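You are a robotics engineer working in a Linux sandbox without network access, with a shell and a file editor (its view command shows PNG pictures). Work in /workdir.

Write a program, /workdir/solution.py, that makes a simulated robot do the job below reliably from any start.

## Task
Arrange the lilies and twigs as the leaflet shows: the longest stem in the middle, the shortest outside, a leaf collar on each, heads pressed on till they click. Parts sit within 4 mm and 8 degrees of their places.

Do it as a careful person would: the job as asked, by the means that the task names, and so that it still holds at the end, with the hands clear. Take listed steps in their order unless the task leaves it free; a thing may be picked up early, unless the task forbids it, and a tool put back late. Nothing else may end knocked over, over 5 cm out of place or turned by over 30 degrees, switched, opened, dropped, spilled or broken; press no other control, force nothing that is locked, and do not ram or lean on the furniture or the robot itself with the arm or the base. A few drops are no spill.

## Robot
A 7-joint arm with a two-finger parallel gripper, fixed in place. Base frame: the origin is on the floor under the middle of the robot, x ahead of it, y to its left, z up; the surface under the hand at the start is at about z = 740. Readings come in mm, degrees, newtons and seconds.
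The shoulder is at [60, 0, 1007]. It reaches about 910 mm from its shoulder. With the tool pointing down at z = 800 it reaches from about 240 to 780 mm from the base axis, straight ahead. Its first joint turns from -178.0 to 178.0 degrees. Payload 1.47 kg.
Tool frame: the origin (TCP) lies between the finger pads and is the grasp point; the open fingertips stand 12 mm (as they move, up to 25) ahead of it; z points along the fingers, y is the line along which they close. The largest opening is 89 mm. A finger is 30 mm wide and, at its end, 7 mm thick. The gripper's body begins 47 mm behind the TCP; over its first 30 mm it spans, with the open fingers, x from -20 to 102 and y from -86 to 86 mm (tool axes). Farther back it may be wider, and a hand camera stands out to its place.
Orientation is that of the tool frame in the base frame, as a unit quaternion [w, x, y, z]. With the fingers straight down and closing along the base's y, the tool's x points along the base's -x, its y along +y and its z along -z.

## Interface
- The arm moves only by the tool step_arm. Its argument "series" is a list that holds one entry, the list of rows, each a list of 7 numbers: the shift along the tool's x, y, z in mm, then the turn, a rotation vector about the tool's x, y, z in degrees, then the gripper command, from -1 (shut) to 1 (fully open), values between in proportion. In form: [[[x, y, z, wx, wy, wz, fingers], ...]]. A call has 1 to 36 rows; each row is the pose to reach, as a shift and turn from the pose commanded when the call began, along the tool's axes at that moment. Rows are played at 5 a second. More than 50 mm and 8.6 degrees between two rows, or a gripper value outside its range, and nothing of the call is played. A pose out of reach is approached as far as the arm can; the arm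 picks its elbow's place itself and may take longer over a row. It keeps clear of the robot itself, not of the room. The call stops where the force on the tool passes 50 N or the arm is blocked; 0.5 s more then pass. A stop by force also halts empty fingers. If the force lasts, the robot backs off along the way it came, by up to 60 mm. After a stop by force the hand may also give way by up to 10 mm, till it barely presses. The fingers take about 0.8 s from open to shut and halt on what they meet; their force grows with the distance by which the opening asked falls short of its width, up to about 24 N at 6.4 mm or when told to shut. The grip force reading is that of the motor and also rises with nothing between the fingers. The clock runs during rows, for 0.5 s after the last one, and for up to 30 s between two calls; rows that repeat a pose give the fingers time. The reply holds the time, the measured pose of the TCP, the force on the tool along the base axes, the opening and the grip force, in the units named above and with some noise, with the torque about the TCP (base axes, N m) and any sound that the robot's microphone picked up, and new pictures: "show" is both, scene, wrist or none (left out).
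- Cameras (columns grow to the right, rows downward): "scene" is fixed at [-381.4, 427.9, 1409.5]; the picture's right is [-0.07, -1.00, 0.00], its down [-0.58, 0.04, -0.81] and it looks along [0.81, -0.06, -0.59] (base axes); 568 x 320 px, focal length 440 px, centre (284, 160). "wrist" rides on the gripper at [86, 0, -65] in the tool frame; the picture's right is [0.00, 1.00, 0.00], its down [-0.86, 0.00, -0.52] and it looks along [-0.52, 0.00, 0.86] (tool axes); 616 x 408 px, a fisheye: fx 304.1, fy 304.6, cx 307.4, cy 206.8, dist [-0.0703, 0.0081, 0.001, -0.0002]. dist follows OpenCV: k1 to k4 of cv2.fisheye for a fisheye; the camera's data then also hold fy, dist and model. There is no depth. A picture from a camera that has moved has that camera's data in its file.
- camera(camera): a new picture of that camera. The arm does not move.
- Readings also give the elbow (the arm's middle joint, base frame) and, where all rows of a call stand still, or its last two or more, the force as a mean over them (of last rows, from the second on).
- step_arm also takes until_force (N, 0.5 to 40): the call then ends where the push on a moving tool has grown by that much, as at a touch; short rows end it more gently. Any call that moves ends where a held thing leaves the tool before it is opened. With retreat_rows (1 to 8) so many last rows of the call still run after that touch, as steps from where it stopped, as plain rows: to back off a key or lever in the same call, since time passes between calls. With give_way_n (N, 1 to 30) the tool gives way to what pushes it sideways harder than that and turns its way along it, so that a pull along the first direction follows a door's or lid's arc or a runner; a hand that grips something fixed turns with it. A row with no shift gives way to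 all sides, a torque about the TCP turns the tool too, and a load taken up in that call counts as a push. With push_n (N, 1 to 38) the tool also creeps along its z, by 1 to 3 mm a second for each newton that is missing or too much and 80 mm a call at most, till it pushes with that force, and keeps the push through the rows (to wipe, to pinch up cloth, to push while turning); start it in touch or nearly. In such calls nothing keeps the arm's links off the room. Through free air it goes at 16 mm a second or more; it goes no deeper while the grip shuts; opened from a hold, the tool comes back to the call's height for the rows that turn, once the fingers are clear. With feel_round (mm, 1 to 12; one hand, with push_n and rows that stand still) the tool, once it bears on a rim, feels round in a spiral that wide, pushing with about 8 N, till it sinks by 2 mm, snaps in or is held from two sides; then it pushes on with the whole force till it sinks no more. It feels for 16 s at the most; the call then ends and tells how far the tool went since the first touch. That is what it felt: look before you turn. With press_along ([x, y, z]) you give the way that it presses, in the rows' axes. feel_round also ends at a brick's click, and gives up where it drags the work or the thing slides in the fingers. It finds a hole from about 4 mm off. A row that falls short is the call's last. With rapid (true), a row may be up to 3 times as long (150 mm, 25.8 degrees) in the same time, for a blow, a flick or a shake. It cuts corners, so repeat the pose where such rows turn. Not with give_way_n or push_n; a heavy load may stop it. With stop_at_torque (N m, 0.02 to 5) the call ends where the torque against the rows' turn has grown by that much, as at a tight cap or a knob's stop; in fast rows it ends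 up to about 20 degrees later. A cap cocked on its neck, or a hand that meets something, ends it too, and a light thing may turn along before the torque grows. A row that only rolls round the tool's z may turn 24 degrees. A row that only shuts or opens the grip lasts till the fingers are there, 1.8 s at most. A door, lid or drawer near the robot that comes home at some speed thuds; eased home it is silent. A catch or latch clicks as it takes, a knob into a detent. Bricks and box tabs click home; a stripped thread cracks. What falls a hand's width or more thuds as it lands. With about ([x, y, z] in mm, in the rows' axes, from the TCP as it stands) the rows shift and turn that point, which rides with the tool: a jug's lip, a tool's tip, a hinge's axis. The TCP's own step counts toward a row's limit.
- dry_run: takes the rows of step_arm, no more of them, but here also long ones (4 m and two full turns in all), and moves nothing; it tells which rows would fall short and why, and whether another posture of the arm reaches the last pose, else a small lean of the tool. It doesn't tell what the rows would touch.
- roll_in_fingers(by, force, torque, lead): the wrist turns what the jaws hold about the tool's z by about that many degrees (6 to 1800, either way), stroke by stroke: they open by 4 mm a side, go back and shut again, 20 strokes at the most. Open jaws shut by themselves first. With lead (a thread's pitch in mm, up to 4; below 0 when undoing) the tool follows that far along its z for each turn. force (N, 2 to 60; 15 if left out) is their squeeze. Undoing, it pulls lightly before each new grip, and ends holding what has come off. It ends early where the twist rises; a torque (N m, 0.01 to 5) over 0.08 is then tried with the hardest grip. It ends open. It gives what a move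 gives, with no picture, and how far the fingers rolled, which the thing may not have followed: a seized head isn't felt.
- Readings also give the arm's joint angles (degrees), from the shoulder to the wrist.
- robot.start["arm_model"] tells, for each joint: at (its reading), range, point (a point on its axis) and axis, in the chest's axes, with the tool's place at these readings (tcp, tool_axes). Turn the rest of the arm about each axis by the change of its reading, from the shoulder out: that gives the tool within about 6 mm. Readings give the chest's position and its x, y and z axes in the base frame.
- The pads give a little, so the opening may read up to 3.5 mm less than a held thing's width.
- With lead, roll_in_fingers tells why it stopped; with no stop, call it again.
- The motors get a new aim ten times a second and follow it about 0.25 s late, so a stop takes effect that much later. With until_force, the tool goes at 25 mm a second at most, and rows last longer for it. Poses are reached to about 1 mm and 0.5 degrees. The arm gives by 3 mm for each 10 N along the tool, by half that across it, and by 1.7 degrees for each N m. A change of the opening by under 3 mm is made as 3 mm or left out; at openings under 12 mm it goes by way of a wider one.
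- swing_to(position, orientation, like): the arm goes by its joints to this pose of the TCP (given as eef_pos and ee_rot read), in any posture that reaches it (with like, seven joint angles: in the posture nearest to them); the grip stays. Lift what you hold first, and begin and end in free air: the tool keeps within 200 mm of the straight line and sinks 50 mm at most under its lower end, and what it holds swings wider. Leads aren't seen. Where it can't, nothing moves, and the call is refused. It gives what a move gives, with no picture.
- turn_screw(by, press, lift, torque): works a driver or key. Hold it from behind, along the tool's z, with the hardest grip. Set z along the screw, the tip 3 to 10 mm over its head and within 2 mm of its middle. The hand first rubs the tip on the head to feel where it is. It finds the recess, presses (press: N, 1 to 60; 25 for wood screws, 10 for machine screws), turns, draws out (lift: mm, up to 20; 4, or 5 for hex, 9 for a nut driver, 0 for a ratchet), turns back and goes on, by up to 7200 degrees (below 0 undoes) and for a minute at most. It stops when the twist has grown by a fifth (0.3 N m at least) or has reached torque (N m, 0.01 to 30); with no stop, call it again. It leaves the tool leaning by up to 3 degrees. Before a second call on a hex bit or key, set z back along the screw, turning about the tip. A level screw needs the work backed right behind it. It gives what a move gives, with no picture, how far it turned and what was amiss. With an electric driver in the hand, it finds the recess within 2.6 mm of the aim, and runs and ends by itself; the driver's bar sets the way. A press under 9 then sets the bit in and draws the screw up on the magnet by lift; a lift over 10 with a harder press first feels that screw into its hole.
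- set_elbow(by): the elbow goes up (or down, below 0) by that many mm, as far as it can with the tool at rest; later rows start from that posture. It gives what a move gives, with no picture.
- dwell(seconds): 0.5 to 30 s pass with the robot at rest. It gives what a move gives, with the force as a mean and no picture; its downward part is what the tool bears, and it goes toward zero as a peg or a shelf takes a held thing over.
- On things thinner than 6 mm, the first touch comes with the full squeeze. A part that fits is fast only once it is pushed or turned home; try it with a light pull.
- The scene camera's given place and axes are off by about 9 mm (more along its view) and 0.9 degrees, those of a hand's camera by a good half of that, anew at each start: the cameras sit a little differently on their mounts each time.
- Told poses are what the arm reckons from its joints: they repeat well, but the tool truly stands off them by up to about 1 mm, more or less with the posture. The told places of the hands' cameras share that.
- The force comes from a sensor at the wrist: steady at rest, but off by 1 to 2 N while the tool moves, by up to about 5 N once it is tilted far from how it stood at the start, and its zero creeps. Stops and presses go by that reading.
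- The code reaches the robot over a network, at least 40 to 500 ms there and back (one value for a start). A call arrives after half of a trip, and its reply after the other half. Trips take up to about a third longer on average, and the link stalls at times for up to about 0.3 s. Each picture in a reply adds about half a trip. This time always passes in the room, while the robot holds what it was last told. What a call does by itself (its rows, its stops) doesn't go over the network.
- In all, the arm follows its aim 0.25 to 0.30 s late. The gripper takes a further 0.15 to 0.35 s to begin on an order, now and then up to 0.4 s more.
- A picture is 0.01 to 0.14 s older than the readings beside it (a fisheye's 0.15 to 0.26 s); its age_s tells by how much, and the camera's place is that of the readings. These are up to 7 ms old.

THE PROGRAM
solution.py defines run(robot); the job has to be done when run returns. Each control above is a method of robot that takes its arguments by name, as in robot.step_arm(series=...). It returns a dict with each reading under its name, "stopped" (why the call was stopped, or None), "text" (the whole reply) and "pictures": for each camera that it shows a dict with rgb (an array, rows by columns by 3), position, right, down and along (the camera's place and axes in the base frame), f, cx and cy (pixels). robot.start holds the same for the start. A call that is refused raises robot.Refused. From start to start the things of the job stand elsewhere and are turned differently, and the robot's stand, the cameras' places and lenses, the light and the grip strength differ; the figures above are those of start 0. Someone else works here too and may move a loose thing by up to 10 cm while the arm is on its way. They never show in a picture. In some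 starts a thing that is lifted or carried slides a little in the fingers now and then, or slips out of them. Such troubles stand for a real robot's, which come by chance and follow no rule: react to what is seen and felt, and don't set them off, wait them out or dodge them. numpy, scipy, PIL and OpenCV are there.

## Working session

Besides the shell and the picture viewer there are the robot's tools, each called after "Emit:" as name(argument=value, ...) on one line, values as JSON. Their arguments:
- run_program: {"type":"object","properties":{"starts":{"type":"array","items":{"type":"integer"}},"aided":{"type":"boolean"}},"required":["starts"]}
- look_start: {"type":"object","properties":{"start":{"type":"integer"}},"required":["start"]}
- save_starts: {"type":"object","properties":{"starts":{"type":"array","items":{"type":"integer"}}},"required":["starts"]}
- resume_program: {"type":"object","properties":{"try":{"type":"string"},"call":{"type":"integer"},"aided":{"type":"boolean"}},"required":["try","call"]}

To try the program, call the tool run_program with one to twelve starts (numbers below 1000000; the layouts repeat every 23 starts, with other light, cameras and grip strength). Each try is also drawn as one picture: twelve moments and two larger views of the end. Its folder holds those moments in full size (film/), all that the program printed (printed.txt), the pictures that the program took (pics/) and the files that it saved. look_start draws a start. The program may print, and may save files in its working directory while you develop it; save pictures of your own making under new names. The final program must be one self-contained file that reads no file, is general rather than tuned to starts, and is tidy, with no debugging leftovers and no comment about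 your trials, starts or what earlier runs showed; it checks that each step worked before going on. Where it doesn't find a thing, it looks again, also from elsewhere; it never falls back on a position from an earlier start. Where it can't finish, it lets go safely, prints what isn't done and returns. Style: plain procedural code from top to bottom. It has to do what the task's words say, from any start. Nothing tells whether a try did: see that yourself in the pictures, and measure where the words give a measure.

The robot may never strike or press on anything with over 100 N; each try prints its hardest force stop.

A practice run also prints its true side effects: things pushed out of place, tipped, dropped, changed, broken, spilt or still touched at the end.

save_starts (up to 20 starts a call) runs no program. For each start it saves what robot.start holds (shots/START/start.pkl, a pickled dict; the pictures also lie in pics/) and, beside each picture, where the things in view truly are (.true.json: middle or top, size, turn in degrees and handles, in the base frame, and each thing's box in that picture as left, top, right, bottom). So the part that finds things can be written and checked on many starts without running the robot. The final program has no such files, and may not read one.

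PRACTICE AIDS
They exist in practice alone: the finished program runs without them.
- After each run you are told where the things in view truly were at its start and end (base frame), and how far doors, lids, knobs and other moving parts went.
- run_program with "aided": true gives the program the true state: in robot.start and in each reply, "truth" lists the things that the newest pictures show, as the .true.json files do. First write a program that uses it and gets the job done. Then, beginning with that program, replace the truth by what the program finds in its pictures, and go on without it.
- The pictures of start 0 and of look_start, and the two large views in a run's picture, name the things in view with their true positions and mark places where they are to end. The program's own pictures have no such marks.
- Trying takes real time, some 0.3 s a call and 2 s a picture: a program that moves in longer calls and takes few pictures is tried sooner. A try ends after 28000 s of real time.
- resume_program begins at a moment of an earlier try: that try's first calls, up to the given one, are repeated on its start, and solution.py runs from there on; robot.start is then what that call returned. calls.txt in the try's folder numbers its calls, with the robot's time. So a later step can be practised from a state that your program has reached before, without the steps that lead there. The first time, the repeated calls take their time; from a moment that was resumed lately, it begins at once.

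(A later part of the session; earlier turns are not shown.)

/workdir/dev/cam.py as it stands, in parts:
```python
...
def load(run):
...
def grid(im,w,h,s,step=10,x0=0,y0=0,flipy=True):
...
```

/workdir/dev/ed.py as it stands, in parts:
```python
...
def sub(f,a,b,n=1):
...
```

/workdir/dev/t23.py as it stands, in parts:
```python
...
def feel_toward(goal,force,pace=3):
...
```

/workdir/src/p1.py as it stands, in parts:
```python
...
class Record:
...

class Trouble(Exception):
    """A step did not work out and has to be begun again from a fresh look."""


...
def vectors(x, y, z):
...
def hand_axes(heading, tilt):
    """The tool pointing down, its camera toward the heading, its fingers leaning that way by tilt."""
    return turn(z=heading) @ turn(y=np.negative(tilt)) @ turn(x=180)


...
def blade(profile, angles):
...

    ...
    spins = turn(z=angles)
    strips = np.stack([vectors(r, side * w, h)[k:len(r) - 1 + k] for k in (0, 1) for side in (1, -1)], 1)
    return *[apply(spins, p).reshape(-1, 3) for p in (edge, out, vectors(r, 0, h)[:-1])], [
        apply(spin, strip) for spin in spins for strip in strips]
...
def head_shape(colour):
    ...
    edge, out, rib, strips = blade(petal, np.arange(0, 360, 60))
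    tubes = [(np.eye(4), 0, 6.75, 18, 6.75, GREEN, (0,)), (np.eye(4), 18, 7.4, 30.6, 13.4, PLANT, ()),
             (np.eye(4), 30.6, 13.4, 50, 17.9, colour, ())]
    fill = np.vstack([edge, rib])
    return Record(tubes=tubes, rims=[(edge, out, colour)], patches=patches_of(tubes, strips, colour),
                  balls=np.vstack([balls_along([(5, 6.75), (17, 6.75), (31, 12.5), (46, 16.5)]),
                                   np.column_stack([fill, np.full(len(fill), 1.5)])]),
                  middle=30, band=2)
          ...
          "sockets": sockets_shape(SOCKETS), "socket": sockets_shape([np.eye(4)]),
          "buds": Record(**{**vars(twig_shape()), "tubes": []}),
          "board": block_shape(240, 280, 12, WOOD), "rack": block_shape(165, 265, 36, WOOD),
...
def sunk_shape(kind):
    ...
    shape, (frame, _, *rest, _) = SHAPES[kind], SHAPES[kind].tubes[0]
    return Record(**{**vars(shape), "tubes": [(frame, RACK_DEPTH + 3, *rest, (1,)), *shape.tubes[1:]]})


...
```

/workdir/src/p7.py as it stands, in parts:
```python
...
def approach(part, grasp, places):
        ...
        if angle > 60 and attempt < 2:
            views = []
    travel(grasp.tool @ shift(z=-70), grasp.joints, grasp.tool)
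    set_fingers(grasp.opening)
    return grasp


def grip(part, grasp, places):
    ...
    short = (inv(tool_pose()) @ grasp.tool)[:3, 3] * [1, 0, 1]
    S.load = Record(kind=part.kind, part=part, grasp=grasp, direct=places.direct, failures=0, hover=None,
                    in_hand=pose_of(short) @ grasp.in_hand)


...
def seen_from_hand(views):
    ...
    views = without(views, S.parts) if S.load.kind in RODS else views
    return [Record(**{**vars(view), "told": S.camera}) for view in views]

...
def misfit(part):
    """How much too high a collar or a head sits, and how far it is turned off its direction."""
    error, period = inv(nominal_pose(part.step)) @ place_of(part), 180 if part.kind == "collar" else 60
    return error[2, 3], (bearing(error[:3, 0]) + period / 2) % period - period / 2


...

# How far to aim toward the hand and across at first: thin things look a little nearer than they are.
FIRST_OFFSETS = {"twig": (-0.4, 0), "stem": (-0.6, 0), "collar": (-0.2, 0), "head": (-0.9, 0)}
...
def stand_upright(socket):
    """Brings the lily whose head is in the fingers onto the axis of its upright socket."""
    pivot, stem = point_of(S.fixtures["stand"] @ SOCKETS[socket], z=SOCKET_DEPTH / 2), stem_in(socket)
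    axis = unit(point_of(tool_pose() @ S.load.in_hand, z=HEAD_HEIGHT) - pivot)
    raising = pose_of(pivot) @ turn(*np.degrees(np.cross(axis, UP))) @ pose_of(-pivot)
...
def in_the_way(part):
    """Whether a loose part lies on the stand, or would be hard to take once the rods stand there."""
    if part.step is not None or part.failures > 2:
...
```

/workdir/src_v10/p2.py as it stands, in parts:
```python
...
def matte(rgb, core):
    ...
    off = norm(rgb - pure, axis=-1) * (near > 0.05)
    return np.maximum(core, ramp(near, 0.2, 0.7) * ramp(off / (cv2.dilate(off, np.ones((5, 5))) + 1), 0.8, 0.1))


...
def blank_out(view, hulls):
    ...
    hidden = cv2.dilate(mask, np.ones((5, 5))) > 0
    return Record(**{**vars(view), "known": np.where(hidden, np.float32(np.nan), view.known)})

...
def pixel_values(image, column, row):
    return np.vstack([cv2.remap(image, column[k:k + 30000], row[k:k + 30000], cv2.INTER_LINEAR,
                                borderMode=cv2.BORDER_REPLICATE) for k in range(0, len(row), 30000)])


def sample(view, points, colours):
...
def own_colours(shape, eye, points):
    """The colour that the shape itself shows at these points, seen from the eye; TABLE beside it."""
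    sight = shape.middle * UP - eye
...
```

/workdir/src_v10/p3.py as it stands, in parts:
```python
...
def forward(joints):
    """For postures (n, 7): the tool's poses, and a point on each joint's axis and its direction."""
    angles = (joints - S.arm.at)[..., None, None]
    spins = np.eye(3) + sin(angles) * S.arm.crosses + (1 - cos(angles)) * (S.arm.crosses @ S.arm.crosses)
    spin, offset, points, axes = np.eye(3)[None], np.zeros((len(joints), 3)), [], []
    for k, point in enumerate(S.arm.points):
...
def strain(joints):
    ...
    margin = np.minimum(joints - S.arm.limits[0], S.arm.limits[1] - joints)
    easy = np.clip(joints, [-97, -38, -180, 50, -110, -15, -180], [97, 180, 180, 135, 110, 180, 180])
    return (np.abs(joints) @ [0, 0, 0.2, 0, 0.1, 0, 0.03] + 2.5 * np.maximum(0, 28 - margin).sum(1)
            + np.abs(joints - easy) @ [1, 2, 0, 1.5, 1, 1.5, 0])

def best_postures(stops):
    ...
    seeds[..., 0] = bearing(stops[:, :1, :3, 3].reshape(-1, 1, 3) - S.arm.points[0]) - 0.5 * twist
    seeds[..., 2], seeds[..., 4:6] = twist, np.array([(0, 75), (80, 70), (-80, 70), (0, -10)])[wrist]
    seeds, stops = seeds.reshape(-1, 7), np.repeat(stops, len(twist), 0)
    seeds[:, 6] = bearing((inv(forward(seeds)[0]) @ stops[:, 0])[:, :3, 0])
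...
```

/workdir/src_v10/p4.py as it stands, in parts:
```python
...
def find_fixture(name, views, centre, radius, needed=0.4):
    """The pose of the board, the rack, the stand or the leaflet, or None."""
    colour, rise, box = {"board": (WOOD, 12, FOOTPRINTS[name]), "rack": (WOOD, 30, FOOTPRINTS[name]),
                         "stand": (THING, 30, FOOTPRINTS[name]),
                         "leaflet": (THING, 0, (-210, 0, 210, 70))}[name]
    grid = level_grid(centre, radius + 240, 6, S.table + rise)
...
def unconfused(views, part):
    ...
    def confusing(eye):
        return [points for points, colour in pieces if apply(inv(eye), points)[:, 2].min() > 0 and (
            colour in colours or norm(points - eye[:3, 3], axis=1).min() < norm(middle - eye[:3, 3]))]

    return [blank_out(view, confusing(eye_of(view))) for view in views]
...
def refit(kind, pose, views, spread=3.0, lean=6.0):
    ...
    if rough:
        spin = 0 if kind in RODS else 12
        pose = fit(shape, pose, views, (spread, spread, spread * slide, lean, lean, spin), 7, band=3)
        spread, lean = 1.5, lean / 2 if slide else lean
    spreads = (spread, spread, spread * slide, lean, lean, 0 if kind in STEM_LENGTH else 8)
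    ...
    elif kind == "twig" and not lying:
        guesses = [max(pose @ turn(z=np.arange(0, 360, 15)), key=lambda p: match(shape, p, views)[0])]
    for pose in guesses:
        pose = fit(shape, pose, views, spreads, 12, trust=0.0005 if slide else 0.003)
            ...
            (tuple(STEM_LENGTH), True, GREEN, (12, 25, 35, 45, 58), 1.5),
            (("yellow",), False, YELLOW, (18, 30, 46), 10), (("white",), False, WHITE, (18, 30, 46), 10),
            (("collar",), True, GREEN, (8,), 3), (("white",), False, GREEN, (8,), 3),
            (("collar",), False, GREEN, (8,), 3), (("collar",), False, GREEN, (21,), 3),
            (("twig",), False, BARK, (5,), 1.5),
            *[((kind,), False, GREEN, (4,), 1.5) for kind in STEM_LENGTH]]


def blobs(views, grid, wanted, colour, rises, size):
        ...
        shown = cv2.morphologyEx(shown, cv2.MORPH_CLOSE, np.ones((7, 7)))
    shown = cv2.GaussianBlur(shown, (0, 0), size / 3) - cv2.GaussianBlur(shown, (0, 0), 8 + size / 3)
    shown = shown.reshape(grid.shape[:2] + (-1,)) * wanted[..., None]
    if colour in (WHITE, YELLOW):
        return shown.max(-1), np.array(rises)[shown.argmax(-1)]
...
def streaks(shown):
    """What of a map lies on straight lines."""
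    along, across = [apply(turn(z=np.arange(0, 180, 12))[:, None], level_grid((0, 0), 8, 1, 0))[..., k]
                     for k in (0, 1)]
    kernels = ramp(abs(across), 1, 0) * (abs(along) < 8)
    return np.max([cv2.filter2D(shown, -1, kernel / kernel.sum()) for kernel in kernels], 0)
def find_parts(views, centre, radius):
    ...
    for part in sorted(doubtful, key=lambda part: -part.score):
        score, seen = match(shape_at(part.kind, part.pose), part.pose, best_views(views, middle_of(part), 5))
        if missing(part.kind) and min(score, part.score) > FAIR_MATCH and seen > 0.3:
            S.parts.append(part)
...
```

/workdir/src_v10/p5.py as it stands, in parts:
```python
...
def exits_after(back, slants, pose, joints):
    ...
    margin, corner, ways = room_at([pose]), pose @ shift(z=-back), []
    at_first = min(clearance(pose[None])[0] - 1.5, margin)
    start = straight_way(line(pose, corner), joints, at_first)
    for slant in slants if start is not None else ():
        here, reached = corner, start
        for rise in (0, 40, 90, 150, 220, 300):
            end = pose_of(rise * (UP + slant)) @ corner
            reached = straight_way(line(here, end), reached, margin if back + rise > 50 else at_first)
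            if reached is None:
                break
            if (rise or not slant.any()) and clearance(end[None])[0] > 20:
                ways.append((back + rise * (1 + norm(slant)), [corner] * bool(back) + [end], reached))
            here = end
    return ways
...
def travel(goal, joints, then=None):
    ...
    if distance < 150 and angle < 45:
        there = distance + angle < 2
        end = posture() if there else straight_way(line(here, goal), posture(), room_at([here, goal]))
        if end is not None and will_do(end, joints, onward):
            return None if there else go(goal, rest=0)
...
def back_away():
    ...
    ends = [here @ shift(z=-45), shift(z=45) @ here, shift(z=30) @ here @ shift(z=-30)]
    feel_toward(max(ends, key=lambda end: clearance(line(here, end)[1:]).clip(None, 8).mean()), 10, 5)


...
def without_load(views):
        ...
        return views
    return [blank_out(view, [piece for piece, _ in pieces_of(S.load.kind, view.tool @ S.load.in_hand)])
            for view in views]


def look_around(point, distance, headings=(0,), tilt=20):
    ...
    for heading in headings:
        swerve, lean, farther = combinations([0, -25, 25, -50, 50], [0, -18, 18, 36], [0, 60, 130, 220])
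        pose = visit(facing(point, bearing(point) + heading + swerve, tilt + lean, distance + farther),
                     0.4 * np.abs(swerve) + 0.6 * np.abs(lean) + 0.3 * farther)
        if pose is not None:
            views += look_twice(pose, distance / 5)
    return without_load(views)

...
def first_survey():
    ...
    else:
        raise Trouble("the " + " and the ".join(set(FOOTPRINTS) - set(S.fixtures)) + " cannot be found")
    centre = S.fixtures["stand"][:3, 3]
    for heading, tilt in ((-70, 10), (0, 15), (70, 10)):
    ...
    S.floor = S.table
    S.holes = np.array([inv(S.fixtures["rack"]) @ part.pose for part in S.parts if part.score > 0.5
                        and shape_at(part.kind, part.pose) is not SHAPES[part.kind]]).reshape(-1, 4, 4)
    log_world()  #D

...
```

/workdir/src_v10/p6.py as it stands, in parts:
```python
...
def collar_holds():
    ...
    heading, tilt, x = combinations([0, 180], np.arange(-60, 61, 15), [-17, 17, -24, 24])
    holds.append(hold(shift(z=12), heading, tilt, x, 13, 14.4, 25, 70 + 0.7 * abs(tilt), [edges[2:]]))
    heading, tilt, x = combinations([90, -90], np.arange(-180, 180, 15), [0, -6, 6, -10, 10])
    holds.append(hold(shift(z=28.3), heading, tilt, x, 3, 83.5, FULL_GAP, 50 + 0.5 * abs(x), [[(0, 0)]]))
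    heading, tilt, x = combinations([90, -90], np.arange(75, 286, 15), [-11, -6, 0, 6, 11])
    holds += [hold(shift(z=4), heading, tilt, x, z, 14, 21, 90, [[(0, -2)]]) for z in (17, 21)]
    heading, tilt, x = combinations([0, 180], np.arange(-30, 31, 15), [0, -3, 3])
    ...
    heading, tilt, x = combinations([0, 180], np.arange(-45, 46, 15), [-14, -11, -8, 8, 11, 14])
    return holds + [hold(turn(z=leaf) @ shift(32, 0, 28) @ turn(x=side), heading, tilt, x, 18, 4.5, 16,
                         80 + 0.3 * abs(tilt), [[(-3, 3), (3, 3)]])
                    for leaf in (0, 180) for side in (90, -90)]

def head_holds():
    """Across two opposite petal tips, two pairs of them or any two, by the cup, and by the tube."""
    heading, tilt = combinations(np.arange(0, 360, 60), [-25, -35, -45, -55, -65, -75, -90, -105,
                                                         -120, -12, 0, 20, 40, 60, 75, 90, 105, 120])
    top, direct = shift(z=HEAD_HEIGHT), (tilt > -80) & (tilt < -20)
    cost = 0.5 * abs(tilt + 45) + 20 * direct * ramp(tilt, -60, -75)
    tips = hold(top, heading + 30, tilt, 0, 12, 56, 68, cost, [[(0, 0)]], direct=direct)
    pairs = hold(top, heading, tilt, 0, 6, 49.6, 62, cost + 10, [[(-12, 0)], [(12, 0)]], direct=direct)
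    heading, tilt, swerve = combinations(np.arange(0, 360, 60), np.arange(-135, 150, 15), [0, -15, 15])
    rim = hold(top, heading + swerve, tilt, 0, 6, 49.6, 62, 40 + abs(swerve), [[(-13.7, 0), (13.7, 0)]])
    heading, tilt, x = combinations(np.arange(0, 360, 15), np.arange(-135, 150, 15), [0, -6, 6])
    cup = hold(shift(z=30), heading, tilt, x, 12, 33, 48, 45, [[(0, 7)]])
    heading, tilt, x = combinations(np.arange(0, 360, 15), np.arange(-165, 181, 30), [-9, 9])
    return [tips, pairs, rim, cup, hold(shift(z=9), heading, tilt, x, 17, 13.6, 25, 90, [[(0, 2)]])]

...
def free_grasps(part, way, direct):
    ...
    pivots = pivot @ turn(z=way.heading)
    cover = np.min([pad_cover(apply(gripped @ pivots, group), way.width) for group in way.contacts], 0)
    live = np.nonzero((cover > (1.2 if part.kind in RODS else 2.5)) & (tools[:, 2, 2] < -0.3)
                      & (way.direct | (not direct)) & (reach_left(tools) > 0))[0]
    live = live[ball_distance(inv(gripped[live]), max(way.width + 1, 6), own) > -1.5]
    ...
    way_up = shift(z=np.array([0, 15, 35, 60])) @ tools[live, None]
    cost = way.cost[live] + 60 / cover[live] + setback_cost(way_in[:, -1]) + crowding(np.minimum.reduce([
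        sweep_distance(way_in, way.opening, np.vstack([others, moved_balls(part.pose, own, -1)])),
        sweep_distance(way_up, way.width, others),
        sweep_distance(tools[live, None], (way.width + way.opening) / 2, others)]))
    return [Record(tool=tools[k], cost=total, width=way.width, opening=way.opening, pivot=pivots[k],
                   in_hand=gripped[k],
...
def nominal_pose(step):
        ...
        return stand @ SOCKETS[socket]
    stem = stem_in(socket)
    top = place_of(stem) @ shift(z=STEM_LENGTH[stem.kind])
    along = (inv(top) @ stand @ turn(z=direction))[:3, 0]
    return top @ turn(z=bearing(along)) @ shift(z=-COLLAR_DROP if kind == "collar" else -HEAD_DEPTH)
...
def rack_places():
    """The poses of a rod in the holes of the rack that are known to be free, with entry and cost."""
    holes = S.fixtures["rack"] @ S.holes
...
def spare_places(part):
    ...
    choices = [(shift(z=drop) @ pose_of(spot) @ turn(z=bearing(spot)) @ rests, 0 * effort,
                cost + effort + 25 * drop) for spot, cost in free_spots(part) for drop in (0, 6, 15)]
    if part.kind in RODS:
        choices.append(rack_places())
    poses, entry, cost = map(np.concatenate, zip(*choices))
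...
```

```bash
cd /workdir && python - <<'E'
exec(open('/workdir/dev/ed.py').read())
sub('p1','"""The tool pointing down, its camera toward the heading, its fingers leaning that way by tilt."""','"""The tool pointing down, its camera toward the heading, its fingers tilted that way."""')
sub('p1','''    strips = np.stack([vectors(r, side * w, h)[k:len(r) - 1 + k] for k in (0, 1) for side in (1, -1)], 1)
''','''    left, right = vectors(r, w, h), vectors(r, -w, h)
    strips = np.stack([left[:-1], right[:-1], left[1:], right[1:]], 1)
''')
sub('p1','''    tubes = [(np.eye(4), 0, 6.75, 18, 6.75, GREEN, (0,)), (np.eye(4), 18, 7.4, 30.6, 13.4, PLANT, ()),
''','''    tubes = [(np.eye(4), 0, 6.75, 18, 6.75, GREEN, (0,)),
             (np.eye(4), 18, 7.4, 30.6, 13.4, PLANT, ()),
''')
sub('p1','''    return Record(tubes=tubes, rims=[(edge, out, colour)], patches=patches_of(tubes, strips, colour),
''','''    return Record(tubes=tubes, rims=[(edge, out, colour)],
                  patches=patches_of(tubes, strips, colour),
''')
sub('p1','''    return Record(**{**vars(shape), "tubes": [(frame, RACK_DEPTH + 3, *rest, (1,)), *shape.tubes[1:]]})
''','''    return changed(shape, tubes=[(frame, RACK_DEPTH + 3, *rest, (1,)), *shape.tubes[1:]])
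''')
sub('p1','''class Trouble(Exception):''','''def changed(record, **values):
    return Record(**{**vars(record), **values})


class Trouble(Exception):''')
sub('p1','Record(**{**vars(twig_shape()), "tubes": []})','changed(twig_shape(), tubes=[])')
sub('p2','Record(**{**vars(view), "known": np.where(hidden, np.float32(np.nan), view.known)})','changed(view, known=np.where(hidden, np.float32(np.nan), view.known))')
sub('p7','Record(**{**vars(view), "told": S.camera})','changed(view, told=S.camera)')
sub('p2','''    return np.maximum(core, ramp(near, 0.2, 0.7) * ramp(off / (cv2.dilate(off, np.ones((5, 5))) + 1), 0.8, 0.1))
''','''    mixed = off / (cv2.dilate(off, np.ones((5, 5))) + 1)
    return np.maximum(core, ramp(near, 0.2, 0.7) * ramp(mixed, 0.8, 0.1))
''')
sub('p2','''                                borderMode=cv2.BORDER_REPLICATE) for k in range(0, len(row), 30000)])
''','''                                borderMode=cv2.BORDER_REPLICATE)
                      for k in range(0, len(row), 30000)])
''')
sub('p2','"""The colour that the shape itself shows at these points, seen from the eye; TABLE beside it."""','"""The colour that the shape shows at these points, seen from the eye; TABLE beside it."""')
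sub('p3','''    angles = (joints - S.arm.at)[..., None, None]
    spins = np.eye(3) + sin(angles) * S.arm.crosses + (1 - cos(angles)) * (S.arm.crosses @ S.arm.crosses)
''','''    angles, crosses = (joints - S.arm.at)[..., None, None], S.arm.crosses
    spins = np.eye(3) + sin(angles) * crosses + (1 - cos(angles)) * (crosses @ crosses)
''')
sub('p3','''    easy = np.clip(joints, [-97, -38, -180, 50, -110, -15, -180], [97, 180, 180, 135, 110, 180, 180])
''','''    easy = np.clip(joints, [-97, -38, -180, 50, -110, -15, -180],
                   [97, 180, 180, 135, 110, 180, 180])
''')
sub('p3','''    seeds[..., 2], seeds[..., 4:6] = twist, np.array([(0, 75), (80, 70), (-80, 70), (0, -10)])[wrist]
''','''    seeds[..., 2] = twist
    seeds[..., 4:6] = np.array([(0, 75), (80, 70), (-80, 70), (0, -10)])[wrist]
''')
sub('p4','''    colour, rise, box = {"board": (WOOD, 12, FOOTPRINTS[name]), "rack": (WOOD, 30, FOOTPRINTS[name]),
''','''    colour, rise, box = {"board": (WOOD, 12, FOOTPRINTS[name]),
                         "rack": (WOOD, 30, FOOTPRINTS[name]),
''')
sub('p4','''        return [points for points, colour in pieces if apply(inv(eye), points)[:, 2].min() > 0 and (
            colour in colours or norm(points - eye[:3, 3], axis=1).min() < norm(middle - eye[:3, 3]))]
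''','''        distance = norm(middle - eye[:3, 3])
        return [points for points, colour in pieces if apply(inv(eye), points)[:, 2].min() > 0
                and (colour in colours or norm(points - eye[:3, 3], axis=1).min() < distance)]
''')
sub('p4','''        spin = 0 if kind in RODS else 12
        pose = fit(shape, pose, views, (spread, spread, spread * slide, lean, lean, spin), 7, band=3)
''','''        spreads = (spread, spread, spread * slide, lean, lean, 0 if kind in RODS else 12)
        pose = fit(shape, pose, views, spreads, 7, band=3)
''')
sub('p4','''        guesses = [max(pose @ turn(z=np.arange(0, 360, 15)), key=lambda p: match(shape, p, views)[0])]
''','''        spins = pose @ turn(z=np.arange(0, 360, 15))
        guesses = [max(spins, key=lambda trial: match(shape, trial, views)[0])]
''')
sub('p4','''            (("yellow",), False, YELLOW, (18, 30, 46), 10), (("white",), False, WHITE, (18, 30, 46), 10),
            (("collar",), True, GREEN, (8,), 3), (("white",), False, GREEN, (8,), 3),
            (("collar",), False, GREEN, (8,), 3), (("collar",), False, GREEN, (21,), 3),
''','''            (("yellow",), False, YELLOW, (18, 30, 46), 10),
            (("white",), False, WHITE, (18, 30, 46), 10),
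            (("collar",), True, GREEN, (8,), 3),
            (("white",), False, GREEN, (8,), 3),
            (("collar",), False, GREEN, (8,), 3),
            (("collar",), False, GREEN, (21,), 3),
''')
sub('p4','''    shown = cv2.GaussianBlur(shown, (0, 0), size / 3) - cv2.GaussianBlur(shown, (0, 0), 8 + size / 3)
    shown = shown.reshape(grid.shape[:2] + (-1,)) * wanted[..., None]
''','''    near, around = [cv2.GaussianBlur(shown, (0, 0), blur + size / 3) for blur in (0, 8)]
    shown = (near - around).reshape(grid.shape[:2] + (-1,)) * wanted[..., None]
''')
sub('p4','''    along, across = [apply(turn(z=np.arange(0, 180, 12))[:, None], level_grid((0, 0), 8, 1, 0))[..., k]
                     for k in (0, 1)]
''','''    cells = apply(turn(z=np.arange(0, 180, 12))[:, None], level_grid((0, 0), 8, 1, 0))
    along, across = cells[..., 0], cells[..., 1]
''')
sub('p4','''        score, seen = match(shape_at(part.kind, part.pose), part.pose, best_views(views, middle_of(part), 5))
''','''        near = best_views(views, middle_of(part), 5)
        score, seen = match(shape_at(part.kind, part.pose), part.pose, near)
''')
sub('p5','''            end = pose_of(rise * (UP + slant)) @ corner
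            reached = straight_way(line(here, end), reached, margin if back + rise > 50 else at_first)
''','''            end, room = pose_of(rise * (UP + slant)) @ corner, margin if back + rise > 50 else first
            reached = straight_way(line(here, end), reached, room)
''')
sub('p5','''    at_first = min(clearance(pose[None])[0] - 1.5, margin)
    start = straight_way(line(pose, corner), joints, at_first)
''','''    first = min(clearance(pose[None])[0] - 1.5, margin)
    start = straight_way(line(pose, corner), joints, first)
''')
sub('p5','''                ways.append((back + rise * (1 + norm(slant)), [corner] * bool(back) + [end], reached))
''','''                length = back + rise * (1 + norm(slant))
                ways.append((length, [corner] * bool(back) + [end], reached))
''')
sub('p5','''        there = distance + angle < 2
        end = posture() if there else straight_way(line(here, goal), posture(), room_at([here, goal]))
''','''        there, margin = distance + angle < 2, room_at([here, goal])
        end = posture() if there else straight_way(line(here, goal), posture(), margin)
''')
sub('p5','''    feel_toward(max(ends, key=lambda end: clearance(line(here, end)[1:]).clip(None, 8).mean()), 10, 5)
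''','''    room = [clearance(line(here, end)[1:]).clip(None, 8).mean() for end in ends]
    feel_toward(ends[np.argmax(room)], 10, 5)
''')
sub('p5','''    return [blank_out(view, [piece for piece, _ in pieces_of(S.load.kind, view.tool @ S.load.in_hand)])
            for view in views]
''','''    pieces = pieces_of(S.load.kind, S.load.in_hand) if S.load.kind not in RODS else None
    return [blank_out(view, [piece for piece, _ in pieces_of(S.load.kind, view.tool @ S.load.in_hand)])
            for view in views]
''')
sub('p5','''    pieces = pieces_of(S.load.kind, S.load.in_hand) if S.load.kind not in RODS else None
    return [blank_out(view, [piece for piece, _ in pieces_of(S.load.kind, view.tool @ S.load.in_hand)])
            for view in views]
''','''    pieces = pieces_of(S.load.kind, S.load.in_hand)
    return [blank_out(view, [apply(view.tool, piece) for piece, _ in pieces]) for view in views]
''')
sub('p5','''    views = []
    for heading in headings:
        swerve, lean, farther = combinations([0, -25, 25, -50, 50], [0, -18, 18, 36], [0, 60, 130, 220])
        pose = visit(facing(point, bearing(point) + heading + swerve, tilt + lean, distance + farther),
                     0.4 * np.abs(swerve) + 0.6 * np.abs(lean) + 0.3 * farther)
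''','''    swerve, lean, farther = combinations([0, -25, 25, -50, 50], [0, -18, 18, 36], [0, 60, 130, 220])
    views = []
    for heading in headings:
        poses = facing(point, bearing(point) + heading + swerve, tilt + lean, distance + farther)
        pose = visit(poses, 0.4 * np.abs(swerve) + 0.6 * np.abs(lean) + 0.3 * farther)
''')
sub('p5','''        raise Trouble("the " + " and the ".join(set(FOOTPRINTS) - set(S.fixtures)) + " cannot be found")
''','''        unseen = " and the ".join(set(FOOTPRINTS) - set(S.fixtures))
        raise Trouble(f"the {unseen} cannot be found")
''')
sub('p5','''    S.holes = np.array([inv(S.fixtures["rack"]) @ part.pose for part in S.parts if part.score > 0.5
                        and shape_at(part.kind, part.pose) is not SHAPES[part.kind]]).reshape(-1, 4, 4)
''','''    standing = [part.pose for part in S.parts
                if part.score > 0.5 and shape_at(part.kind, part.pose) is not SHAPES[part.kind]]
    S.holes = inv(S.fixtures["rack"]) @ np.reshape(standing, (-1, 4, 4))
''')
sub('p6','''    holds.append(hold(shift(z=12), heading, tilt, x, 13, 14.4, 25, 70 + 0.7 * abs(tilt), [edges[2:]]))
''','''    holds.append(hold(shift(z=12), heading, tilt, x, 13, 14.4, 25, 70 + 0.7 * abs(tilt),
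                      [edges[2:]]))
''')
sub('p6','''    holds.append(hold(shift(z=28.3), heading, tilt, x, 3, 83.5, FULL_GAP, 50 + 0.5 * abs(x), [[(0, 0)]]))
''','''    holds.append(hold(shift(z=28.3), heading, tilt, x, 3, 83.5, FULL_GAP, 50 + 0.5 * abs(x),
                      [[(0, 0)]]))
''')
sub('p6','''    return holds + [hold(turn(z=leaf) @ shift(32, 0, 28) @ turn(x=side), heading, tilt, x, 18, 4.5, 16,
                         80 + 0.3 * abs(tilt), [[(-3, 3), (3, 3)]])
''','''    return holds + [hold(turn(z=leaf) @ shift(32, 0, 28) @ turn(x=side), heading, tilt, x, 18, 4.5,
                         16, 80 + 0.3 * abs(tilt), [[(-3, 3), (3, 3)]])
''')
sub('p6','''    heading, tilt = combinations(np.arange(0, 360, 60), [-25, -35, -45, -55, -65, -75, -90, -105,
                                                         -120, -12, 0, 20, 40, 60, 75, 90, 105, 120])
''','''    petals, slants = np.arange(0, 360, 60), np.arange(-135, 150, 15)
    heading, tilt = combinations(petals, [-25, -35, -45, -55, -65, -75, -90, -105, -120,
                                          -12, 0, 20, 40, 60, 75, 90, 105, 120])
''')
sub('p6','''    pairs = hold(top, heading, tilt, 0, 6, 49.6, 62, cost + 10, [[(-12, 0)], [(12, 0)]], direct=direct)
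    heading, tilt, swerve = combinations(np.arange(0, 360, 60), np.arange(-135, 150, 15), [0, -15, 15])
    rim = hold(top, heading + swerve, tilt, 0, 6, 49.6, 62, 40 + abs(swerve), [[(-13.7, 0), (13.7, 0)]])
    heading, tilt, x = combinations(np.arange(0, 360, 15), np.arange(-135, 150, 15), [0, -6, 6])
''','''    pairs = hold(top, heading, tilt, 0, 6, 49.6, 62, cost + 10, [[(-12, 0)], [(12, 0)]],
                 direct=direct)
    heading, tilt, swerve = combinations(petals, slants, [0, -15, 15])
    rim = hold(top, heading + swerve, tilt, 0, 6, 49.6, 62, 40 + abs(swerve),
               [[(-13.7, 0), (13.7, 0)]])
    heading, tilt, x = combinations(np.arange(0, 360, 15), slants, [0, -6, 6])
''')
sub('p6','''    cover = np.min([pad_cover(apply(gripped @ pivots, group), way.width) for group in way.contacts], 0)
''','''    cover = np.min([pad_cover(apply(gripped @ pivots, group), way.width)
                    for group in way.contacts], 0)
''')
sub('p6','''    cost = way.cost[live] + 60 / cover[live] + setback_cost(way_in[:, -1]) + crowding(np.minimum.reduce([
        sweep_distance(way_in, way.opening, np.vstack([others, moved_balls(part.pose, own, -1)])),
        sweep_distance(way_up, way.width, others),
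        sweep_distance(tools[live, None], (way.width + way.opening) / 2, others)]))
''','''    room = np.minimum.reduce([
        sweep_distance(way_in, way.opening, np.vstack([others, moved_balls(part.pose, own, -1)])),
        sweep_distance(way_up, way.width, others),
        sweep_distance(tools[live, None], (way.width + way.opening) / 2, others)])
    cost = way.cost[live] + 60 / cover[live] + setback_cost(way_in[:, -1]) + crowding(room)
''')
sub('p6','"""The poses of a rod in the holes of the rack that are known to be free, with entry and cost."""','"""The poses of a rod in the rack\'s holes that are known to be free, with entry and cost."""')
sub('p6','''                cost + effort + 25 * drop) for spot, cost in free_spots(part) for drop in (0, 6, 15)]
''','''                cost + effort + 25 * drop)
               for spot, cost in free_spots(part) for drop in (0, 6, 15)]
''')
sub('p7','''    S.load = Record(kind=part.kind, part=part, grasp=grasp, direct=places.direct, failures=0, hover=None,
                    in_hand=pose_of(short) @ grasp.in_hand)
''','''    S.load = Record(kind=part.kind, part=part, grasp=grasp, in_hand=pose_of(short) @ grasp.in_hand,
                    direct=places.direct, failures=0, hover=None)
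''')
sub('p7','''    error, period = inv(nominal_pose(part.step)) @ place_of(part), 180 if part.kind == "collar" else 60
    return error[2, 3], (bearing(error[:3, 0]) + period / 2) % period - period / 2
''','''    error = inv(nominal_pose(part.step)) @ place_of(part)
    period = 180 if part.kind == "collar" else 60
    return error[2, 3], (bearing(error[:3, 0]) + period / 2) % period - period / 2
''')
sub('p7','# How far to aim toward the hand and across at first: thin things look a little nearer than they are.','# How far to aim toward the hand and across at first: thin things look nearer than they are.')
sub('p7','''    pivot, stem = point_of(S.fixtures["stand"] @ SOCKETS[socket], z=SOCKET_DEPTH / 2), stem_in(socket)
''','''    stem = stem_in(socket)
    pivot = point_of(S.fixtures["stand"] @ SOCKETS[socket], z=SOCKET_DEPTH / 2)
''')
sub('p7','"""Whether a loose part lies on the stand, or would be hard to take once the rods stand there."""','"""Whether a loose part lies on the stand, or will be hard to take once the rods are there."""')
E
for f in src/p?.py; do grep -v '#D' $f | awk -v f=$f 'length>100{print f": "length": "$0}'; done; python build.py; python dev/lint.py | grep -v "unused local"; grep -n "def hull_points" -A5 src/p4.py;  (OMP_NUM_THREADS=1 timeout 560 python dev/t23.py 8 2>&1 | tail -4 & OMP_NUM_THREADS=1 timeout 560 python dev/t23.py 13 2>&1 | tail -4; wait) | cut -c1-200
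```

```text
2754 lines
unused ['DEFAULTS', 'log_grasps', 'run', 'stem_shape']
109:def hull_points(kind, pose):
110-    balls = SHAPES[kind].balls
111-    return apply(pose, (balls[:, None, :3] + balls[:, None, 3:] * np.vstack(
112-        [np.eye(3), -np.eye(3)])).reshape(-1, 3))
113-
114-
8 OK [13 aside collar] [13 aside collar] calls 553 U 1 arm 14 t199
13 OK [0 aside yellow] [13 aside collar] [17 aside yellow] calls 577 U 4 arm 13 t242
```

```bash
cd /workdir && grep -n "truth" dev/hook.py | cut -c1-170; rm -rf src_v11; cp -r src src_v11; df -h /workdir | tail -1
```

```text
15:    if r.get('truth'): S.truth=r['truth']
19:    T=getattr(S,'truth',None)
32:        cast=S.cast,mount=S.mount,camera=S.camera,pivot=S.load.grasp.pivot if S.load else None,in_hand=S.load.in_hand if S.load else None,truth=getattr(S,'truth',None)
49:    st={k:_plain(v) for k,v in vars(S).items() if k not in ('robot','reading','truth','t0')}
/dev/vda        252G  6.6G   75G   9% /
```

Emit:
run_program(starts=[182,164,169,174,161,162], aided=false)

```text
start 182: the program ran to its end; ended at 2928 s after 1142 calls; force stops 0; side effects: lily head1 on the floor; picture: runs/036_start182/film.png
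truly, at the start (base frame, mm): wooden flower stand middle [293.0, 441.0, 773.0], turned -42.0 degrees; short green stem middle [-31.0, 590.0, 796.0], turned -33.0 degrees; green leaf collar middle [221.0, 315.0, 755.0], turned 122.0 degrees; medium green stem middle [2.0, 640.0, 808.0], turned -33.0 degrees; green leaf collar middle [412.0, 162.0, 767.0], turned -60.0 degrees; long green stem middle [52.0, 607.0, 821.0], turned -33.0 degrees; green leaf collar middle [500.0, 223.0, 767.0], turned 144.0 degrees; medium green stem middle [69.0, 524.0, 808.0], turned -33.0 degrees; green leaf collar middle [452.0, 57.0, 747.0], turned 119.0 degrees; short green stem middle [19.0, 557.0, 796.0], turned -33.0 degrees; green leaf collar middle [605.0, 419.0, 755.0], turned 139.0 degrees; brown willow twig middle [57.0, 695.0, 852.0], turned -33.0 degrees; brown willow twig middle [133.0, 645.0, 852.0], turned -33.0 degrees; brown willow twig middle [101.0, 761.0, 852.0], turned -33.0 degrees; brown willow twig middle [176.0, 712.0, 852.0], turned -33.0 degrees; white lily head middle [325.0, 297.0, 755.0], turned -85.0 degrees
truly, at the end (base frame, mm): wooden flower stand middle [438.0, 431.0, 773.0], turned -44.0 degrees; short green stem middle [523.0, 319.0, 827.0], turned -16.0 degrees; green leaf collar middle [369.0, 468.0, 866.0], turned -114.0 degrees; medium green stem middle [474.0, 365.0, 840.0], turned -78.0 degrees; green leaf collar middle [478.0, 363.0, 866.0], turned 19.0 degrees; long green stem middle [425.0, 416.0, 853.0], turned -78.0 degrees; green leaf collar middle [525.0, 317.0, 840.0], turned 78.0 degrees; medium green stem middle [371.0, 465.0, 840.0], turned -9.0 degrees; green leaf collar middle [427.0, 416.0, 891.0], turned -143.0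 degrees; short green stem middle [322.0, 511.0, 827.0], turned -55.0 degrees; green leaf collar middle [320.0, 514.0, 840.0], turned 12.0 degrees; brown willow twig middle [498.0, 436.0, 883.0], turned 58.0 degrees; brown willow twig middle [384.0, 544.0, 882.0], turned -33.0 degrees; brown willow twig middle [553.0, 382.0, 882.0], turned -124.0 degrees; brown willow twig middle [441.0, 491.0, 883.0], turned 57.0 degrees; white lily head middle [311.0, 522.0, 895.0], turned -112.0 degrees
Giving up: no yellow head is to be seen.
Not done: the yellow head at socket 4.
Not done: the white head at socket 3.

start 164: the program ran to its end; ended at 1752 s after 664 calls; force stops 0; side effects: none; picture: runs/036_start164/film.png
truly, at the start (base frame, mm): wooden flower stand middle [457.0, 412.0, 773.0], turned 137.0 degrees; short green stem middle [72.0, 514.0, 796.0], turned -39.0 degrees; green leaf collar middle [277.0, 223.0, 755.0], turned -177.0 degrees; medium green stem middle [109.0, 561.0, 808.0], turned -39.0 degrees; green leaf collar middle [595.0, 401.0, 755.0], turned 133.0 degrees; long green stem middle [156.0, 523.0, 821.0], turned -39.0 degrees; green leaf collar middle [472.0, 237.0, 755.0], turned 174.0 degrees; medium green stem middle [165.0, 439.0, 808.0], turned -39.0 degrees; green leaf collar middle [642.0, 175.0, 767.0], turned -39.0 degrees; short green stem middle [119.0, 476.0, 796.0], turned -39.0 degrees; green leaf collar middle [532.0, 96.0, 767.0], turned 163.0 degrees; brown willow twig middle [170.0, 609.0, 852.0], turned -39.0 degrees; brown willow twig middle [241.0, 553.0, 852.0], turned -39.0 degrees; brown willow twig middle [220.0, 671.0, 852.0], turned -39.0 degrees; brown willow twig middle [290.0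, 615.0, 852.0], turned -39.0 degrees; white lily head middle [852.0, 26.0, 755.0], turned 135.0 degrees
truly, at the end (base frame, mm): wooden flower stand middle [487.0, 353.0, 773.0], turned 137.0 degrees; short green stem middle [604.0, 276.0, 827.0], turned -77.0 degrees; green leaf collar middle [558.0, 319.0, 866.0], turned -108.0 degrees; medium green stem middle [449.0, 418.0, 840.0], turned -81.0 degrees; green leaf collar middle [503.0, 370.0, 891.0], turned 37.0 degrees; long green stem middle [502.0, 370.0, 853.0], turned -67.0 degrees; green leaf collar middle [397.0, 466.0, 840.0], turned 79.0 degrees; medium green stem middle [555.0, 322.0, 840.0], turned -97.0 degrees; green leaf collar middle [607.0, 273.0, 840.0], turned 14.0 degrees; short green stem middle [400.0, 464.0, 827.0], turned -55.0 degrees; green leaf collar middle [446.0, 421.0, 866.0], turned -157.0 degrees; brown willow twig middle [485.0, 294.0, 883.0], turned -9.0 degrees; brown willow twig middle [543.0, 242.0, 882.0], turned -19.0 degrees; brown willow twig middle [371.0, 400.0, 882.0], turned 178.0 degrees; brown willow twig middle [428.0, 347.0, 883.0], turned 9.0 degrees; white lily head middle [502.0, 370.0, 947.0], turned 137.0 degrees
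All twigs, stems, collars and heads are in place.

start 169: the program ran to its end; ended at 1990 s after 650 calls; force stops 0; side effects: none; picture: runs/036_start169/film.png
truly, at the start (base frame, mm): wooden flower stand middle [439.0, 297.0, 773.0], turned -142.0 degrees; short green stem middle [159.0, 422.0, 796.0], turned -40.0 degrees; green leaf collar middle [501.0, 80.0, 755.0], turned 53.0 degrees; medium green stem middle [198.0, 468.0, 808.0], turned -40.0 degrees; green leaf collar middle [549.0, 81.0, 747.0], turned 52.0 degrees; long green stem middle [244.0, 430.0, 821.0], turned -40.0 degrees; green leaf collar middle [721.0, -99.0, 767.0], turned -46.0 degrees; medium green stem middle [251.0, 345.0, 808.0], turned -40.0 degrees; green leaf collar middle [425.0, 40.0, 755.0], turned -44.0 degrees; short green stem middle [205.0, 384.0, 796.0], turned -40.0 degrees; green leaf collar middle [690.0, -24.0, 767.0], turned -134.0 degrees; brown willow twig middle [259.0, 516.0, 852.0], turned -40.0 degrees; brown willow twig middle [329.0, 458.0, 852.0], turned -40.0 degrees; brown willow twig middle [310.0, 577.0, 852.0], turned -40.0 degrees; brown willow twig middle [380.0, 519.0, 852.0], turned -40.0 degrees; white lily head middle [833.0, 40.0, 767.0], turned -43.0 degrees
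truly, at the end (base frame, mm): wooden flower stand middle [440.0, 297.0, 773.0], turned -141.0 degrees; green leaf collar middle [366.0, 268.0, 866.0], turned 105.0 degrees; green leaf collar middle [426.0, 315.0, 891.0], turned -62.0 degrees; long green stem middle [426.0, 315.0, 853.0], turned -77.0 degrees; green leaf collar middle [314.0, 226.0, 840.0], turned 163.0 degrees; green leaf collar middle [485.0, 361.0, 866.0], turned 153.0 degrees; green leaf collar middle [537.0, 403.0, 840.0], turned -86.0 degrees; brown willow twig middle [375.0, 190.0, 882.0], turned -39.0 degrees; brown willow twig middle [436.0, 237.0, 883.0], turned -34.0 degrees; brown willow twig middle [499.0, 289.0, 883.0], turned -34.0 degrees; brown willow twig middle [559.0, 336.0, 882.0], turned -19.0 degrees; white lily head middle [546.0, 411.0, 895.0], turned 101.0 degrees; yellow lily head middle [490.0, 365.0, 921.0], turned 100.0 degrees; white lily head middle [305.0, 218.0, 895.0], turned -140.0 degrees; yellow lily head middle [360.0, 264.0, 921.0], turned -142.0 degrees; white lily head middle [426.0, 314.0, 947.0], turned -142.0 degrees
All twigs, stems, collars and heads are in place.

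start 174: the program ran to its end; ended at 1846 s after 589 calls; force stops 0; side effects: none; picture: runs/036_start174/film.png
truly, at the start (base frame, mm): wooden flower stand middle [452.0, -100.0, 773.0], turned -175.0 degrees; short green stem middle [308.0, 206.0, 796.0], turned -88.0 degrees; green leaf collar middle [240.0, -388.0, 755.0], turned 76.0 degrees; medium green stem middle [368.0, 208.0, 808.0], turned -88.0 degrees; green leaf collar middle [476.0, -401.0, 767.0], turned -23.0 degrees; long green stem middle [371.0, 148.0, 821.0], turned -88.0 degrees; green leaf collar middle [443.0, -486.0, 767.0], turned -78.0 degrees; medium green stem middle [313.0, 86.0, 808.0], turned -88.0 degrees; green leaf collar middle [463.0, -632.0, 767.0], turned 98.0 degrees; short green stem middle [311.0, 146.0, 796.0], turned -88.0 degrees; green leaf collar middle [580.0, -279.0, 755.0], turned -77.0 degrees; brown willow twig middle [445.0, 195.0, 852.0], turned -88.0 degrees; brown willow twig middle [449.0, 105.0, 852.0], turned -88.0 degrees; brown willow twig middle [524.0, 198.0, 852.0], turned -88.0 degrees; brown willow twig middle [528.0, 108.0, 852.0], turned -88.0 degrees; white lily head middle [268.0, -519.0, 755.0], turned -25.0 degrees
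truly, at the end (base frame, mm): wooden flower stand middle [452.0, -100.0, 773.0], turned -175.0 degrees; green leaf collar middle [524.0, -70.0, 866.0], turned -60.0 degrees; medium green stem middle [521.0, -70.0, 840.0], turned -83.0 degrees; green leaf collar middle [375.0, -84.0, 866.0], turned 72.0 degrees; long green stem middle [449.0, -77.0, 853.0], turned -82.0 degrees; green leaf collar middle [592.0, -64.0, 840.0], turned 63.0 degrees; medium green stem middle [378.0, -84.0, 840.0], turned -127.0 degrees; green leaf collar middle [448.0, -78.0, 891.0], turned -95.0 degrees; green leaf collar middle [308.0, -90.0, 840.0], turned -50.0 degrees; brown willow twig middle [415.0, -148.0, 883.0], turned -70.0 degrees; brown willow twig middle [496.0, -141.0, 883.0], turned -74.0 degrees; brown willow twig middle [340.0, -154.0, 882.0], turned -86.0 degrees; brown willow twig middle [573.0, -133.0, 882.0], turned -75.0 degrees; white lily head middle [297.0, -92.0, 895.0], turned -112.0 degrees; yellow lily head middle [531.0, -69.0, 921.0], turned -173.0 degrees; white lily head middle [604.0, -63.0, 895.0], turned 65.0 degrees
All twigs, stems, collars and heads are in place.

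start 161: the program ran to its end; ended at 1590 s after 601 calls; force stops 0; side effects: none; picture: runs/036_start161/film.png
truly, at the start (base frame, mm): wooden flower stand middle [419.0, 328.0, 773.0], turned -60.0 degrees; short green stem middle [129.0, 522.0, 796.0], turned -39.0 degrees; green leaf collar middle [335.0, 141.0, 755.0], turned -64.0 degrees; medium green stem middle [167.0, 569.0, 808.0], turned -39.0 degrees; green leaf collar middle [280.0, 215.0, 755.0], turned -155.0 degrees; long green stem middle [213.0, 531.0, 821.0], turned -39.0 degrees; green leaf collar middle [739.0, 92.0, 767.0], turned -59.0 degrees; medium green stem middle [222.0, 446.0, 808.0], turned -39.0 degrees; green leaf collar middle [546.0, 417.0, 755.0], turned 83.0 degrees; short green stem middle [175.0, 484.0, 796.0], turned -39.0 degrees; green leaf collar middle [654.0, 221.0, 767.0], turned 67.0 degrees; brown willow twig middle [228.0, 617.0, 852.0], turned -39.0 degrees; brown willow twig middle [298.0, 560.0, 852.0], turned -39.0 degrees; brown willow twig middle [279.0, 678.0, 852.0], turned -39.0 degrees; brown willow twig middle [348.0, 621.0, 852.0], turned -39.0 degrees; white lily head middle [402.0, 131.0, 755.0], turned -73.0 degrees
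truly, at the end (base frame, mm): wooden flower stand middle [419.0, 328.0, 773.0], turned -60.0 degrees; short green stem middle [469.0, 196.0, 827.0], turned -95.0 degrees; green leaf collar middle [400.0, 317.0, 891.0], turned -160.0 degrees; medium green stem middle [363.0, 378.0, 840.0], turned -25.0 degrees; green leaf collar middle [361.0, 381.0, 866.0], turned 55.0 degrees; long green stem middle [400.0, 317.0, 853.0], turned -83.0 degrees; green leaf collar middle [329.0, 440.0, 840.0], turned 178.0 degrees; medium green stem middle [436.0, 254.0, 840.0], turned -86.0 degrees; green leaf collar middle [438.0, 252.0, 866.0], turned -175.0 degrees; green leaf collar middle [471.0, 193.0, 840.0], turned -116.0 degrees; brown willow twig middle [438.0, 385.0, 883.0], turned -4.0 degrees; brown willow twig middle [399.0, 451.0, 882.0], turned -48.0 degrees; brown willow twig middle [516.0, 248.0, 882.0], turned -138.0 degrees; brown willow twig middle [478.0, 317.0, 883.0], turned -16.0 degrees; white lily head middle [322.0, 449.0, 895.0], turned -121.0 degrees; yellow lily head middle [441.0, 245.0, 921.0], turned -60.0 degrees
All twigs, stems, collars and heads are in place.

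start 162: the program ran to its end; ended at 1608 s after 602 calls; force stops 0; side effects: none; picture: runs/036_start162/film.png
truly, at the start (base frame, mm): wooden flower stand middle [460.0, -107.0, 773.0], turned -89.0 degrees; short green stem middle [300.0, 230.0, 796.0], turned -80.0 degrees; green leaf collar middle [430.0, -566.0, 755.0], turned 149.0 degrees; medium green stem middle [359.0, 240.0, 808.0], turned -80.0 degrees; green leaf collar middle [282.0, -425.0, 767.0], turned 116.0 degrees; long green stem middle [369.0, 181.0, 821.0], turned -80.0 degrees; green leaf collar middle [433.0, -409.0, 767.0], turned 145.0 degrees; medium green stem middle [320.0, 112.0, 808.0], turned -80.0 degrees; green leaf collar middle [415.0, -480.0, 767.0], turned 28.0 degrees; short green stem middle [310.0, 171.0, 796.0], turned -80.0 degrees; green leaf collar middle [219.0, -325.0, 755.0], turned -147.0 degrees; brown willow twig middle [437.0, 237.0, 852.0], turned -80.0 degrees; brown willow twig middle [452.0, 148.0, 852.0], turned -80.0 degrees; brown willow twig middle [515.0, 250.0, 852.0], turned -80.0 degrees; brown willow twig middle [530.0, 162.0, 852.0], turned -80.0 degrees; white lily head middle [575.0, -354.0, 756.0], turned -60.0 degrees
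truly, at the end (base frame, mm): wooden flower stand middle [460.0, -107.0, 773.0], turned -89.0 degrees; short green stem middle [434.0, 31.0, 827.0], turned -53.0 degrees; green leaf collar middle [438.0, -108.0, 891.0], turned -11.0 degrees; medium green stem middle [435.0, -36.0, 840.0], turned -124.0 degrees; green leaf collar middle [435.0, -32.0, 866.0], turned 27.0 degrees; long green stem middle [437.0, -107.0, 853.0], turned -108.0 degrees; green leaf collar middle [434.0, 35.0, 840.0], turned -38.0 degrees; medium green stem middle [439.0, -179.0, 840.0], turned -166.0 degrees; green leaf collar middle [441.0, -250.0, 840.0], turned -144.0 degrees; green leaf collar middle [438.0, -183.0, 866.0], turned 159.0 degrees; brown willow twig middle [507.0, -223.0, 882.0], turned -77.0 degrees; brown willow twig middle [501.0, 11.0, 882.0], turned -77.0 degrees; brown willow twig middle [506.0, -145.0, 883.0], turned -57.0 degrees; brown willow twig middle [504.0, -67.0, 883.0], turned -38.0 degrees; white lily head middle [438.0, -107.0, 947.0], turned 35.0 degrees; yellow lily head middle [434.0, -25.0, 921.0], turned -27.0 degrees
All twigs, stems, collars and heads are in place.
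```

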